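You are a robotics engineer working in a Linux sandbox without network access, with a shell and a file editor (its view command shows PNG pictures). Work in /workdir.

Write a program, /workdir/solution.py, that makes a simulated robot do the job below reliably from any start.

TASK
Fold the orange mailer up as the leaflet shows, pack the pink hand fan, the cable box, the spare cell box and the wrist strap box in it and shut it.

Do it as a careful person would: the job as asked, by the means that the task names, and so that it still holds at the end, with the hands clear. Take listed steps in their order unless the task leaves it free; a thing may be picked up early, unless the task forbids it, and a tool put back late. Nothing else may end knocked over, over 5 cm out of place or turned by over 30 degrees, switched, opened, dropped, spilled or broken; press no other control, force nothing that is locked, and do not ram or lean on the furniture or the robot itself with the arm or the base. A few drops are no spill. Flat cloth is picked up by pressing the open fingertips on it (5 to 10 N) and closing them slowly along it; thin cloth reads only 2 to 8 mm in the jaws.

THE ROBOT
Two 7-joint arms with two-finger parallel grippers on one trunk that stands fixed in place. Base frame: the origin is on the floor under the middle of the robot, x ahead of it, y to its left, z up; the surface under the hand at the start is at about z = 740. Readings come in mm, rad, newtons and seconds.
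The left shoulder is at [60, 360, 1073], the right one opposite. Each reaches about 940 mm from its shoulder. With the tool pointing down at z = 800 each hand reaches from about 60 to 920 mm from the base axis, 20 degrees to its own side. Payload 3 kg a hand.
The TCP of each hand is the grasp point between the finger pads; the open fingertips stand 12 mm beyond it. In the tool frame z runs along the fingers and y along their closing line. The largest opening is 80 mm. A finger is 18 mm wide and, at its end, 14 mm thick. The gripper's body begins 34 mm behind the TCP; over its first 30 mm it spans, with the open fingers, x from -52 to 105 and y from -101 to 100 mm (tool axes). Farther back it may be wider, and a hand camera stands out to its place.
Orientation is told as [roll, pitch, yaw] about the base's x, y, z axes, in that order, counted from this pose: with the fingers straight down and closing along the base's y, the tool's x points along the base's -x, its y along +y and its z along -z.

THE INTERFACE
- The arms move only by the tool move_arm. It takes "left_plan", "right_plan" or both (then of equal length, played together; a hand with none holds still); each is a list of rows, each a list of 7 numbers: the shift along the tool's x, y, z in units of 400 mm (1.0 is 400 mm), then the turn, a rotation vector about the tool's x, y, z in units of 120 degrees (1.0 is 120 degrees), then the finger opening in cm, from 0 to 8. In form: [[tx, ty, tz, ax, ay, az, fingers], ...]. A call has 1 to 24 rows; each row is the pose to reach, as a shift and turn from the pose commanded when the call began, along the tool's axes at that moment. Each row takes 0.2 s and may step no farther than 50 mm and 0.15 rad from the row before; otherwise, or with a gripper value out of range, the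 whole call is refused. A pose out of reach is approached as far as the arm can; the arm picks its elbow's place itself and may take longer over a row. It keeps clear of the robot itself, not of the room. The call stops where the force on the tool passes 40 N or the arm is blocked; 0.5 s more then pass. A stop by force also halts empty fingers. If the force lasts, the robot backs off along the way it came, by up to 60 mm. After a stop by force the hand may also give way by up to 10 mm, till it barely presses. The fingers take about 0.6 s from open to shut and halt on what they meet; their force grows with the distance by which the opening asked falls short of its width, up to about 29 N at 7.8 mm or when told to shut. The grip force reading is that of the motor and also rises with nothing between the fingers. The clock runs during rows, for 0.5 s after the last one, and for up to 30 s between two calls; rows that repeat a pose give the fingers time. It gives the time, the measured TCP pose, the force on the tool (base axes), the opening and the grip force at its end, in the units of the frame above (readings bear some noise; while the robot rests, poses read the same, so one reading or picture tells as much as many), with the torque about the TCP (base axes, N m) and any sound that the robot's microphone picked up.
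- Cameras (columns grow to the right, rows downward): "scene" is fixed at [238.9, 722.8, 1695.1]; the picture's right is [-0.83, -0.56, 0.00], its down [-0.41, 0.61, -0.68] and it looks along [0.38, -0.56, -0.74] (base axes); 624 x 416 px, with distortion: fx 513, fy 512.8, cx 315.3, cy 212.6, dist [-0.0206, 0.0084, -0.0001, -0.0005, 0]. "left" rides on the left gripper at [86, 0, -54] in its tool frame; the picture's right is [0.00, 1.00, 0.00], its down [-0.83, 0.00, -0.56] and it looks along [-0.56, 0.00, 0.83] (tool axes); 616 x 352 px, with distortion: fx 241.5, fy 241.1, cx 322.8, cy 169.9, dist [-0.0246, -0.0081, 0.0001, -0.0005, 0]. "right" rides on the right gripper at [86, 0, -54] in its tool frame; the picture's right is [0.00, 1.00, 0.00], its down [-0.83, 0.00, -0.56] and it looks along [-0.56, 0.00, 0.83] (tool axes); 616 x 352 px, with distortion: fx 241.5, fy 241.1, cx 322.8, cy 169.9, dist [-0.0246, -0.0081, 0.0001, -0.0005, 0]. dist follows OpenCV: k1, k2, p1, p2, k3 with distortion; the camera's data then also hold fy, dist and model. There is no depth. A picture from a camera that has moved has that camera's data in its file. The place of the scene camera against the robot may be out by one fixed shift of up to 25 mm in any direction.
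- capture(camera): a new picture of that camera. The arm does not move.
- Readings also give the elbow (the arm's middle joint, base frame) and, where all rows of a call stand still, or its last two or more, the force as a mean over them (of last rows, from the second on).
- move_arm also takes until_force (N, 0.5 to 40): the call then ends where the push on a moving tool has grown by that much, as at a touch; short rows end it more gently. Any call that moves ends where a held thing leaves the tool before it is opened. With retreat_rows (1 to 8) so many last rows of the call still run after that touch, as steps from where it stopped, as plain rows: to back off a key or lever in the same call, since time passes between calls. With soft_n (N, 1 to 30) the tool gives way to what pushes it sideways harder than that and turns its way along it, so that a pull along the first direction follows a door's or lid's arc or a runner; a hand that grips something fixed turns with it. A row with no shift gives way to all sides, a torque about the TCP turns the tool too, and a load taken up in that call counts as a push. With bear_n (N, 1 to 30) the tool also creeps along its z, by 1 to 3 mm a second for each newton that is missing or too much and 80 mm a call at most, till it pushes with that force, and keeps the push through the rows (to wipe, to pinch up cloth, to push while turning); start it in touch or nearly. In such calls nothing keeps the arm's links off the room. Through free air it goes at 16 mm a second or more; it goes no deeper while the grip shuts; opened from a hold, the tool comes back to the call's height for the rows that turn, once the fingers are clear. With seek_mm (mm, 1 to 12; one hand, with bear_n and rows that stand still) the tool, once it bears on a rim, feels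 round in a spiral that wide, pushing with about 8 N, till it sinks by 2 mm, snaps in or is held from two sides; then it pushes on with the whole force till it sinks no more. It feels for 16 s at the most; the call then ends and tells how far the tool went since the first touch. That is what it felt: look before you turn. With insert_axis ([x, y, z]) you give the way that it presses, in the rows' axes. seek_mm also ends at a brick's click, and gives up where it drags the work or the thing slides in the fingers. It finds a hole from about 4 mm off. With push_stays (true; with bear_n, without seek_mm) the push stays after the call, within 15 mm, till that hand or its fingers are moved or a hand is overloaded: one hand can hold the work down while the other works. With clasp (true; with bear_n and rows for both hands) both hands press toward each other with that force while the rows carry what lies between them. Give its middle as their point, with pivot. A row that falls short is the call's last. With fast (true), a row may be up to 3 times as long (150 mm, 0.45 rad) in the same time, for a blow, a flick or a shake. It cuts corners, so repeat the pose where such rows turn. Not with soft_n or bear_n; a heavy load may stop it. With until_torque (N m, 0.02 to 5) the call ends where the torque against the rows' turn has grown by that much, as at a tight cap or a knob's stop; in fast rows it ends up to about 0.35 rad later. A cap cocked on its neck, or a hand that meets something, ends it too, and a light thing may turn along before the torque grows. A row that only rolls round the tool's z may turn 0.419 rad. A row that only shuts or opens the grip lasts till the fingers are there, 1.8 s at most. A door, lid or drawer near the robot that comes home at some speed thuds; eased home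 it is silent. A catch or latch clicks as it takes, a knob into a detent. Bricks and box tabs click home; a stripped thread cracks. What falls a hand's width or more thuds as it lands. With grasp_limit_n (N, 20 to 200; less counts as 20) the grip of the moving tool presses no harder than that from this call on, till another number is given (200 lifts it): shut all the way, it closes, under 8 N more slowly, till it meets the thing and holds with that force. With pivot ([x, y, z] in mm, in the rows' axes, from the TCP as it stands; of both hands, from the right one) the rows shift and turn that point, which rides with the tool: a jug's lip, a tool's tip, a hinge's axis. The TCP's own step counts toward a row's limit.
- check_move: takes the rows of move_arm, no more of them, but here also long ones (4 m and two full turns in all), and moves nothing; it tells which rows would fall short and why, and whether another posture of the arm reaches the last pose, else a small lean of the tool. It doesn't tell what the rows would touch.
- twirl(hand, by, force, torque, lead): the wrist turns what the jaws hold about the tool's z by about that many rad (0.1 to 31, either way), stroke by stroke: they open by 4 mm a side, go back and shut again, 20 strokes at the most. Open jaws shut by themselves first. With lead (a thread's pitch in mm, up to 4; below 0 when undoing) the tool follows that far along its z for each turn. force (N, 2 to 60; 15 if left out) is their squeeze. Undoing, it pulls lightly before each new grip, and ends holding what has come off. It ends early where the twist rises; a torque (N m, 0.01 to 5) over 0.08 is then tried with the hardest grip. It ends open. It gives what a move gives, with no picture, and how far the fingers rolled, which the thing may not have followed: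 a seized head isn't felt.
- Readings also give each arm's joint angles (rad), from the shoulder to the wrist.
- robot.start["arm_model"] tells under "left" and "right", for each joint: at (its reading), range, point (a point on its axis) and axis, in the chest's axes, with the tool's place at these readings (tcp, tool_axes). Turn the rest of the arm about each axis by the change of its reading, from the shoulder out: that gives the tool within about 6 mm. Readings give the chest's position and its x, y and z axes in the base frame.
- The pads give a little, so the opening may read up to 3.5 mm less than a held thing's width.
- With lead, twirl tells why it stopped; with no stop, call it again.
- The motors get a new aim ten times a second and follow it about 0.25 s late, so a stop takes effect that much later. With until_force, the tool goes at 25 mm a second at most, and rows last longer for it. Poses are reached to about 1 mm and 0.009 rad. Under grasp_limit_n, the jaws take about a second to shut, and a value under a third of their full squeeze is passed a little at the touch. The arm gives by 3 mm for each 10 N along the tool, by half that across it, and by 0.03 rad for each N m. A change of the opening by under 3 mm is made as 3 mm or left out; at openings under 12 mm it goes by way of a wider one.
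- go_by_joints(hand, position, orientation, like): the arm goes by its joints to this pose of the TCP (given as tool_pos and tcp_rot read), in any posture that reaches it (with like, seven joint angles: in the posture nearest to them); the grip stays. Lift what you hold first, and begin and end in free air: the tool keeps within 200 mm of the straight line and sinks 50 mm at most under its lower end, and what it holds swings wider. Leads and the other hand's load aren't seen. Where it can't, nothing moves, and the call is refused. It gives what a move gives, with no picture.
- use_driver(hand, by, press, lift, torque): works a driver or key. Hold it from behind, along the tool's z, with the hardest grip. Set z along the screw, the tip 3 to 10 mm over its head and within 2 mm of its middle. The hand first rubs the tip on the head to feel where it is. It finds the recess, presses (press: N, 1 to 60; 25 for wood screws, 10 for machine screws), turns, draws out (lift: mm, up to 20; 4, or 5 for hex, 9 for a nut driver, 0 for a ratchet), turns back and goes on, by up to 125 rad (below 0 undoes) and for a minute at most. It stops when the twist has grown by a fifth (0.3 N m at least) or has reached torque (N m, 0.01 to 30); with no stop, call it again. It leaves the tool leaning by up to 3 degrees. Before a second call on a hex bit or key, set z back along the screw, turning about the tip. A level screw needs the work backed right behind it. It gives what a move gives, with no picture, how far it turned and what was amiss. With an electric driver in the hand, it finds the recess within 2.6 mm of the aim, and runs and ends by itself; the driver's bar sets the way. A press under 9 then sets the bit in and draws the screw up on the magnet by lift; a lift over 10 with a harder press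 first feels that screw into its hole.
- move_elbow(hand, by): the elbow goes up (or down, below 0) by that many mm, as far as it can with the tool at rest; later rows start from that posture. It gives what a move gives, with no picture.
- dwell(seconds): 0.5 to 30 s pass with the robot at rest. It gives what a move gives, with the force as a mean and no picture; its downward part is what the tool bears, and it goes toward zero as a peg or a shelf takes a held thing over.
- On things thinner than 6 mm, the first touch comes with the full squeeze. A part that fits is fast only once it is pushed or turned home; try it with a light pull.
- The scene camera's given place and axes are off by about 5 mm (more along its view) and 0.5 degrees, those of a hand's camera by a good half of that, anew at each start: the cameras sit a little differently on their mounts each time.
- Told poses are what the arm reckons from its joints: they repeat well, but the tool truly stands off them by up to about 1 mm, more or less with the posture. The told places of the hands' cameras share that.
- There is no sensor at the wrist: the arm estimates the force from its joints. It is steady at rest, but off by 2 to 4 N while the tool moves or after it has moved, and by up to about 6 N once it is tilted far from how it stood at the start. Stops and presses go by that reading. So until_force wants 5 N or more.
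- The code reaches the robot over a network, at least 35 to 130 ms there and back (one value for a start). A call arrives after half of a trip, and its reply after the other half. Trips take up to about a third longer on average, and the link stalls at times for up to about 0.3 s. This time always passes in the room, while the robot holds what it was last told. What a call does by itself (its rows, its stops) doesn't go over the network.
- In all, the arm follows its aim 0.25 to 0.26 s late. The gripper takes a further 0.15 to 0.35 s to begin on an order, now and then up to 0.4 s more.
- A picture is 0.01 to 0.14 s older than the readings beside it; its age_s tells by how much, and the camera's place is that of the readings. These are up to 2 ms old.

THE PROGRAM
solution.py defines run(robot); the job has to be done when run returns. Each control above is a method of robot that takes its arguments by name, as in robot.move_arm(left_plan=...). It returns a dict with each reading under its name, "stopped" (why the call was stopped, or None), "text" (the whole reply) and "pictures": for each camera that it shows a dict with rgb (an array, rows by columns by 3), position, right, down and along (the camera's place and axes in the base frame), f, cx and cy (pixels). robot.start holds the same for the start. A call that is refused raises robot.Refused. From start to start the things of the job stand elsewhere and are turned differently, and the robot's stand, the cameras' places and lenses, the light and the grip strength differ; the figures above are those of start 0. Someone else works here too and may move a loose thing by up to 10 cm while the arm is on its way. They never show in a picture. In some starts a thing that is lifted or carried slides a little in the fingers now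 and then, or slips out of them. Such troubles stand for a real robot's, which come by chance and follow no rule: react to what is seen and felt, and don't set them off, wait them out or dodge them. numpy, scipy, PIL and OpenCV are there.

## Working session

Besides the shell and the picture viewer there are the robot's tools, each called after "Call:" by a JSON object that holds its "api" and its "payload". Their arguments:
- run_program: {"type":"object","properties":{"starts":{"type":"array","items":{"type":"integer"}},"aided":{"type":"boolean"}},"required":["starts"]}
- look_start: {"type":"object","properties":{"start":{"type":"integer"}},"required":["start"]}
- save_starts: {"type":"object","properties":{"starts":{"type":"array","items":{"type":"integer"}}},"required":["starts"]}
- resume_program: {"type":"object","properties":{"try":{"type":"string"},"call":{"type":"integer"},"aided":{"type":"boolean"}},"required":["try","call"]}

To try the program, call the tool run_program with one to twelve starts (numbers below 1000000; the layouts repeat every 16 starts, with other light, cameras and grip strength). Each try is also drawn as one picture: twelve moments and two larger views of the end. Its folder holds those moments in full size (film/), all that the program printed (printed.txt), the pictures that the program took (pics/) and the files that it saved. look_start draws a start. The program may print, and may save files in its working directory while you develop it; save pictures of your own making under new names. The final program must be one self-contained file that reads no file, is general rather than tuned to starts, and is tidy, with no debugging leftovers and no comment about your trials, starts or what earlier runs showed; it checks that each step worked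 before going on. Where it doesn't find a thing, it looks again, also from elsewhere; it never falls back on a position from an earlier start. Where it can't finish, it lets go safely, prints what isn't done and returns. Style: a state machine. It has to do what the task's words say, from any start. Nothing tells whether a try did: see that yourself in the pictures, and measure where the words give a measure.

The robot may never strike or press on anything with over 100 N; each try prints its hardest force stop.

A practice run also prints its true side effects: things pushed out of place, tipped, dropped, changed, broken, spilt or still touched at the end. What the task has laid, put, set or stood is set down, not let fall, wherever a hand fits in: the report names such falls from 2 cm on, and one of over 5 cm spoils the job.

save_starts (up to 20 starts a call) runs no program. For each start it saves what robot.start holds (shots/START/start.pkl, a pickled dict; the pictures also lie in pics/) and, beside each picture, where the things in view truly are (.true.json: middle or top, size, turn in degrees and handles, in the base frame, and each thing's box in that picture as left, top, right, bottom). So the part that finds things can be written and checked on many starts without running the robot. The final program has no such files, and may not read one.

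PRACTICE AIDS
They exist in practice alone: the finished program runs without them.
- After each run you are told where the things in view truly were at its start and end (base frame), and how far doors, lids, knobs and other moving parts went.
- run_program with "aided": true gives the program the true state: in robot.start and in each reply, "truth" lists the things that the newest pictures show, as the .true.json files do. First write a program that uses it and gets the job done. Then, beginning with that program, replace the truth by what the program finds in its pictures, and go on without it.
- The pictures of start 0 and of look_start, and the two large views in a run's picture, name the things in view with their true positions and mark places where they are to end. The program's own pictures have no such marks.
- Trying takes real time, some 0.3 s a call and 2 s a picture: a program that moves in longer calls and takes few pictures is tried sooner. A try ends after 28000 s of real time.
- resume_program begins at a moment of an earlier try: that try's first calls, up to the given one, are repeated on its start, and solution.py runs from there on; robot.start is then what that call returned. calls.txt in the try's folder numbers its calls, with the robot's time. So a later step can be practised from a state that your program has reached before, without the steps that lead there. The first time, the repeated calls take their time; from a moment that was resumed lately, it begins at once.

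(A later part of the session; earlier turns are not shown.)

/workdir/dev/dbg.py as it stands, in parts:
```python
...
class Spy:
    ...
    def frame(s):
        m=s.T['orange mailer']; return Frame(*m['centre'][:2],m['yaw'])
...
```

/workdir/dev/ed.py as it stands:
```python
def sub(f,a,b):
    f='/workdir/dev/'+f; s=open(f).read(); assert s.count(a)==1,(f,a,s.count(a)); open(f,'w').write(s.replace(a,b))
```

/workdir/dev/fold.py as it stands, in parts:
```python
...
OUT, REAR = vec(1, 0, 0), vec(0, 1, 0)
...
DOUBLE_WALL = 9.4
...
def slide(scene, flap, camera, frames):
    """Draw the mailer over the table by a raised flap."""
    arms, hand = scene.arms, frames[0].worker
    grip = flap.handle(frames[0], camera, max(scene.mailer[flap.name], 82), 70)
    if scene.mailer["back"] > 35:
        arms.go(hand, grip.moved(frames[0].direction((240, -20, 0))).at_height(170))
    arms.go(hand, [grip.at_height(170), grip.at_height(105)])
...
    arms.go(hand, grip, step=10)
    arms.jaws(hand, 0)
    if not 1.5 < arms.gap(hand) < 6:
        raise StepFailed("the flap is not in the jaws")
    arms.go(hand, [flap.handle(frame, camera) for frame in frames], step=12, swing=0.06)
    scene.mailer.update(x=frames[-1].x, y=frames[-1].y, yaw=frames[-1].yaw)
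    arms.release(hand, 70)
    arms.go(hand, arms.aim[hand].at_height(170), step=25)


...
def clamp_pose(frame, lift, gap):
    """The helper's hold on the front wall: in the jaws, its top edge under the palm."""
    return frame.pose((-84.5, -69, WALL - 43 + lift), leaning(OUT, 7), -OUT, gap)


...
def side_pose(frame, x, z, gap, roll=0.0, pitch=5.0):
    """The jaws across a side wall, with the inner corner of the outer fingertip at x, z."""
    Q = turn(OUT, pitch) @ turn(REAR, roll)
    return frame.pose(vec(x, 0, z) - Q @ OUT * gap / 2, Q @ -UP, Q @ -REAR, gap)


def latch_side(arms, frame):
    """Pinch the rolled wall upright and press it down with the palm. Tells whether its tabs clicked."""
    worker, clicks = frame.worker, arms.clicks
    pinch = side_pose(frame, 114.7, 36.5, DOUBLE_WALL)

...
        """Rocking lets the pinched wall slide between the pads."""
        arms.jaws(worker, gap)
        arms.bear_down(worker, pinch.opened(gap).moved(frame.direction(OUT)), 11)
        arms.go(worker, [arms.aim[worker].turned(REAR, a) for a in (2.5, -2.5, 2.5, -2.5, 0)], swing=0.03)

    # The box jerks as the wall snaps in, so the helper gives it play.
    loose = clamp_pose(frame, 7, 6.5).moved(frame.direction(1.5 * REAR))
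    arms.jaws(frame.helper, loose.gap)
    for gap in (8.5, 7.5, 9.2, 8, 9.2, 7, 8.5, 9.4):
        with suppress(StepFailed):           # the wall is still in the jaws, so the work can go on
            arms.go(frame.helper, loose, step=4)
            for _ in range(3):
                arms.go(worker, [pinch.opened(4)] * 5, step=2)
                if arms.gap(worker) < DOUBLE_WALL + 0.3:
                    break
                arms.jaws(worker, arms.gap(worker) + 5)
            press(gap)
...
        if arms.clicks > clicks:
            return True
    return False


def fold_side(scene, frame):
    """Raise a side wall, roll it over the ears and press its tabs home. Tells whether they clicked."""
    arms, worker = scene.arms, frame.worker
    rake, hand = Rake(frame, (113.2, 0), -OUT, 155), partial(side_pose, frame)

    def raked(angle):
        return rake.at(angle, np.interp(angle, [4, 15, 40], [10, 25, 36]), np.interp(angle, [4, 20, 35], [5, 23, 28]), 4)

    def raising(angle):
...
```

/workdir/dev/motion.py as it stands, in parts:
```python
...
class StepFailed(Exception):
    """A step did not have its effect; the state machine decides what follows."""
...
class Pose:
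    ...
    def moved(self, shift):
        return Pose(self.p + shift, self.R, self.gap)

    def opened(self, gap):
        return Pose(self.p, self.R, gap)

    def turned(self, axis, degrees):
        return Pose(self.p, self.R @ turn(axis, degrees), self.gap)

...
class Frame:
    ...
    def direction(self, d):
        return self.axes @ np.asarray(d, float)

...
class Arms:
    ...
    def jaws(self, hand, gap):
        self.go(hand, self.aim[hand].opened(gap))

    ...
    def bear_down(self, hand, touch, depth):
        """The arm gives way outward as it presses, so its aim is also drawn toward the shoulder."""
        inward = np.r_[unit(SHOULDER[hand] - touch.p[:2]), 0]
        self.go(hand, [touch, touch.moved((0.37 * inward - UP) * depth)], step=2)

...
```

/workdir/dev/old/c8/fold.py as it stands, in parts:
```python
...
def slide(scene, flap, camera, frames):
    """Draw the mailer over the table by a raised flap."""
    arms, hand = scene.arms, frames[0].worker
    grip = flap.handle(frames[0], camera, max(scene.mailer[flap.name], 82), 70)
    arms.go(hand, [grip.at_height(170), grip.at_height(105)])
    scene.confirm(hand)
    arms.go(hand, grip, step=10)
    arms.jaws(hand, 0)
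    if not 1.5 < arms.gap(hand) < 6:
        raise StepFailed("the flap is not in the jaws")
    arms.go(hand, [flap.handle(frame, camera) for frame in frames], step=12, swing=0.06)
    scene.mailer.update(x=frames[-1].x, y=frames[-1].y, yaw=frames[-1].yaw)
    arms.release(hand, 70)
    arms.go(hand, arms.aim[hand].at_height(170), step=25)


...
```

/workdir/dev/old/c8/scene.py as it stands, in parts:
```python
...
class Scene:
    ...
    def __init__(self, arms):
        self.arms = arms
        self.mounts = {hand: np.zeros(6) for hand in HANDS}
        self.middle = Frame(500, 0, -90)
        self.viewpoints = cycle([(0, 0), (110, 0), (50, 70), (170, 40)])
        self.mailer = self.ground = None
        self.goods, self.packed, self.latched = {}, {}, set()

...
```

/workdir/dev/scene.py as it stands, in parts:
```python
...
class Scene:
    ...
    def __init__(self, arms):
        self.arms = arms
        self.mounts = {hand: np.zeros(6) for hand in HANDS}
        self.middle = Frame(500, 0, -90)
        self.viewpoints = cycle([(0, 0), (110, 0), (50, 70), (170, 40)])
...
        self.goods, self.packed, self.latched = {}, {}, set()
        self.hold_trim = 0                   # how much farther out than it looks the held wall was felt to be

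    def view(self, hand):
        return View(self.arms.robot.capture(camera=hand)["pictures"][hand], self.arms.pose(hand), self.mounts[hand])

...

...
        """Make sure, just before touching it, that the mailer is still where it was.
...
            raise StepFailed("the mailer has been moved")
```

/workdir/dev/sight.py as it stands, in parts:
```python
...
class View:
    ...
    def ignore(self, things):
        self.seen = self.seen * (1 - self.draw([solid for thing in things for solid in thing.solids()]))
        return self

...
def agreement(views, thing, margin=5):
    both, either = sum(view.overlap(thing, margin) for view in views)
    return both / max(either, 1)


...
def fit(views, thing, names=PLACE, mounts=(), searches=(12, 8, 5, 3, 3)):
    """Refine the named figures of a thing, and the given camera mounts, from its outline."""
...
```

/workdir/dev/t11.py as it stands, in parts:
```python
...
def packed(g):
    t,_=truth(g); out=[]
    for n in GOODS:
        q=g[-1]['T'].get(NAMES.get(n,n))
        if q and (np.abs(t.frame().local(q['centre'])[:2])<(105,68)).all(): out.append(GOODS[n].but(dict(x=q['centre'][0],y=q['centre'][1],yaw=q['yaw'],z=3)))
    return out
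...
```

```bash
cd /workdir/dev && python - <<'E'
from ed import sub
s=open('fold.py').read()
a=s.index("def latch_side"); b=s.index("def fold_side")
s=s[:a]+'''def latch_side(arms, frame):
    """Pinch the rolled wall upright and press it down with the palm. Tells whether its tabs clicked."""
    worker, clicks = frame.worker, arms.clicks
    pinch = side_pose(frame, 114.7, 36.5, DOUBLE_WALL)

    def press(gap):
        """Rocking lets the pinched wall slide between the pads."""
        arms.jaws(worker, gap)
        arms.bear_down(worker, pinch.opened(gap).moved(frame.direction(OUT)), 11)
        arms.go(worker, [arms.aim[worker].turned(REAR, a) for a in (2.5, -2.5, 2.5, -2.5, 0)], swing=0.03)

    # The box jerks as the wall snaps in, so the helper gives it play.
    loose = clamp_pose(frame, 7, 6.5).moved(frame.direction(1.5 * REAR))
    arms.jaws(frame.helper, loose.gap)
    for gap in (8.5, 7.5, 9.2, 8, 9.2, 7, 8.5, 9.4):
        with suppress(StepFailed):           # the wall is still in the jaws, so the work can go on
            arms.go(frame.helper, loose, step=4)
            for _ in range(3):
                arms.go(worker, [pinch.opened(4)] * 5, step=2)
                if arms.gap(worker) < DOUBLE_WALL + 0.3:
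                    break
                arms.jaws(worker, arms.gap(worker) + 5)
            press(gap)
            if arms.clicks > clicks:         # the tabs click on entering their slots; this seats them
                press(DOUBLE_WALL)
        if arms.clicks > clicks:
            return True
    return False


'''+s[b:]
open('fold.py','w').write(s)
sub('fold.py',"""    scene.confirm(hand)
    arms.go(hand, grip, step=10)""","""    scene.confirm(hand, play=18)
    arms.go(hand, grip, step=10)""")
s=open('scene.py').read()
a=s.index("    def confirm")
s=s[:a]+'''    def confirm(self, hand, play=9):
        """Make sure, just before touching it, that the mailer is still where it was.
        A doubt that the wider look has just cleared up is not raised again."""
        views, there = [self.view(hand).ignore(self.packed.values())], self.mailer.frame().origin
        cleared, self.doubted = self.doubted is not None and np.linalg.norm(there - self.doubted) < 5, None
        shift = np.linalg.norm(fit(views, self.mailer).frame().origin - there)
        if not cleared and (shift > play or agreement(views, self.mailer, 30) < 0.75):
            self.doubted = there
            raise StepFailed("the mailer has been moved")
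'''
open('scene.py','w').write(s)
sub('scene.py',"self.mailer = self.ground = None","self.mailer = self.ground = self.doubted = None")
E
cat plan.py; cd ..
```

```text
from itertools import chain, islice, product
from scene import *
# ---------------------------------------------------------------- planning
# A zone is a list of boxes, in the mailer's frame, that the card or the hands will pass through.

MARGIN = 12.0
MIDDLE = vec(0, 59, 0)                       # the blank's centre of mass, and the centre of its turns


def space(half_width, y0, y1, underside=0):
    return vec(-half_width, min(y0, y1), underside), vec(half_width, max(y0, y1), 1000)


STATION_ZONE = [space(100, 0, 350), space(175, -145, 272), space(262, -165, 185), space(310, -50, 50),
                space(335, -105, 105, 45), space(410, -25, 25, 40), space(430, -105, 175, 90), space(110, 0, 385, 90)]


def clearance(boxes, points):
    """How far each point stays from the nearest box; below 0 inside one."""
    low, high = np.moveaxis(np.array(boxes), 1, 0)
    return np.maximum(low - points[:, None], points[:, None] - high).max(2).min(1)


def hand_parts(gap):
    """Boxes in the tool frame around fingers, body, socket and camera, and the room above them."""
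    return [((-9, -gap / 2 - 15, -40), (9, gap / 2 + 15, TIP)), ((-31, -101, -300), (31, 101, -34)),
            ((-52, -18, -300), (0, 18, -45)), ((0, -16, -300), (105, 16, -47))]


def card_zone(mailer):
    return [(low, vec(*high[:2], 1000)) for low, high in mailer.bounds()]


def flap_zone(mailer, flap):
    def beyond(distance):
        return flap.crease - flap.inward[1] * (flap.length + distance)

    return card_zone(mailer) + [space(60, 0, beyond(32)), space(120, 0, beyond(75), 45), space(45, 0, beyond(135), 40)]


def slide_zone(mailer, flap):
    return card_zone(mailer) + [space(130, flap.crease - 105, flap.crease + 105, 80)]


class Planner:
    """Chooses where the mailer is worked on, how it gets there and where goods wait."""

    def __init__(self, scene):
        self.scene, self.mailer, self.ground = scene, scene.mailer, scene.ground
        self.clouds = {name: good.cloud() for name, good in scene.goods.items()}

    def in_the_way(self, zone, frames):
        return [name for name, cloud in self.clouds.items()
                if any(clearance(zone, frame.local(cloud)).min() < MARGIN for frame in frames)]

    def hindrance(self, zone, frames):
        """A cost in mm of travel for goods to clear away, and for nearing other things or the table's edge."""
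        room = np.array([min(clearance(zone, frame.local(self.ground.obstacles)).min(initial=99) - 25,
                             frame.point(MIDDLE)[0] - self.ground.edge - 55) for frame in frames])
        return 60 * len(self.in_the_way(zone, frames)) - 20 * np.minimum(room, 0).sum()

    def station(self):
        """The place, square to the robot, where the box is erected, packed and shut."""
        frames = [Frame(x, y, -90, 1 if y <= 0 else -1) for x in range(440, 541, 10) for y in range(-90, 61, 10)]
        frames = [f for f in frames if spare_reach(f.worker, tuck_grip(f, 0, 97)) > 5]
        return min(frames, key=lambda f: abs(f.x - 505) + abs(f.y) / 2 + 10 * max(0, self.ground.edge + 85 - f.x)
                   + self.hindrance(STATION_ZONE, [f]))

    def can_fold(self, flap, frame, spare):
        pin = flap.pinned(frame)
        return (frame.side * frame.direction(flap.inward)[1] > -0.2 and pin.p[0] > self.ground.edge + 20 + spare
                and all(comfortable(frame.worker, flap.raked(frame, a), spare) for a in (30, 10, flap.overbend))
                and comfortable(frame.helper, pin, spare))

    def place_to_fold(self, flap, station):
        """A place where this flap can be raised, not far off the way to the station."""
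        ends = self.mailer.frame(), station

        def travel(frame):
            return sum(np.hypot(np.linalg.norm(frame.point(MIDDLE) - end.point(MIDDLE)), 3 * wrap(frame.yaw - end.yaw))
                       for end in ends)

        frames = [Frame(x, y, yaw, side) for x in range(380, 641, 20) for y in range(-200, 161, 30)
                  for yaw in range(-180, 180, 12) for side in SIDES]
        workable = islice((f for f in sorted(frames, key=travel) if self.can_fold(flap, f, 35)), 120)
        zone = flap_zone(self.mailer, flap)
        return sorted(workable, key=lambda f: travel(f) + self.hindrance(zone, [f]))

    def route(self, handles, goals):
        """The handle, the side of its hand's camera and the frames on the way to the first goal that can be had."""
        start = self.mailer.frame()
        for goal in goals:
            spin, shift = wrap(goal.yaw - start.yaw), goal.point(MIDDLE) - start.point(MIDDLE)
            routes = []
            for detour in product((0, -40, 40, -80, 80), repeat=2):
                frames = []
                for t in np.linspace(0, 1, 9):
                    middle = start.point(MIDDLE) + t * shift + sind(180 * t) * vec(*detour, 0)
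                    frames.append(Frame(*(middle - turn(UP, start.yaw + t * spin) @ MIDDLE)[:2], start.yaw + t * spin))
                routes += [(np.hypot(*detour) + self.hindrance(slide_zone(self.mailer, flap), frames), flap, frames)
                           for flap in handles]
            for _, flap, frames in sorted(routes, key=lambda route: route[0]):
                own_side = -1 if frames[4].point((0, flap.crease, 0))[1] > 0 else 1
                for side, camera in product((own_side, -own_side), SIDES):
                    mirrored = [frame.on(side) for frame in frames]
                    if all(comfortable(f.worker, flap.handle(f, camera, 86), 8) for f in mirrored):
                        return flap, camera, mirrored
        raise StepFailed("the mailer can't be brought into reach")

    def crowding(self, pose, points, room):
        """By how much a hand at this pose would come nearer to the points than it should."""
        return max(0, room - clearance(hand_parts(pose.gap), (points - pose.p) @ pose.R).min(initial=room))

    def grip(self, name, place=None):
        """The best way to take one of the goods, as (hand, grip, pose); grips fit for packing come first."""
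        good, choices = place or self.scene.goods[name], []
        others = np.vstack([self.mailer.cloud(), *(cloud for other, cloud in self.clouds.items() if other != name)])
        hand = HANDS[int(good["y"] < self.mailer["y"])]
        for grip, play, lean in product(good.grips(), (28, 12), (0, 12, -12, 24, -24)):
            pose = good.frame().pose(grip.tips, leaning(grip.camera, lean), grip.camera, min(80, grip.width + play))
            if comfortable(hand, pose, 0) and not self.crowding(pose, others, 3):
                grip = grip._replace(packs=grip.packs and not lean)
                rank = self.crowding(pose, self.ground.obstacles, 3), not grip.packs, abs(lean), -play, pose.R[0, 0]
                choices.append((rank, hand, grip, pose))
        return min(choices, key=lambda choice: choice[0], default=(None,) * 4)[1:]

    def parking(self, name, hand, pose, claims):
        """The nearest place for one of the goods outside all claims, each a zone with its frames,
        and the pose there of the hand that holds it."""
        good, card = self.scene.goods[name], self.mailer.bounds()
        others = [(other.bounds(), other.frame()) for other in self.scene.goods.values() if other is not good]

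        def held(place):
            return Pose(place.frame().point(good.frame().local(pose.p)), turn(UP, place["yaw"] - good["yaw"]) @ pose.R, pose.gap)

        def is_free(place):
            if not comfortable(hand, held(place), 10):
                return False
            cloud = place.frame().point(good.frame().local(self.clouds[name]))
            on_the_way = np.vstack([t * cloud + (1 - t) * self.clouds[name] for t in (0.4, 0.7)])
            return (self.ground.is_free(cloud, 30)
                    and all(clearance(zone, frame.local(cloud)).min() > 2 * MARGIN for zone, frames in claims for frame in frames)
                    and all(clearance(bounds, frame.local(cloud)).min() > 3 * MARGIN for bounds, frame in others)
                    and clearance(card, self.mailer.frame().local(on_the_way)).min() > MARGIN
                    and not self.crowding(held(place), self.ground.obstacles, MARGIN))

        def is_handy(place):
            taker, grip, taking = self.grip(name, place)
            return (grip and grip.packs and comfortable(taker, taking, 30)
                    and not self.crowding(taking, self.ground.obstacles, MARGIN))

        moves = product(range(-320, 321, 16), range(-320, 321, 16), range(-75, 76, 25))
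        places = (good.moved(move).but({"yaw": good["yaw"] + move[2]}) for move in sorted(moves, key=np.linalg.norm))
        free = list(islice(filter(is_free, places), 200))
        for place in chain(filter(is_handy, free), free):
            return place, held(place)
        raise StepFailed(f"there is no free spot for the {name}")
```

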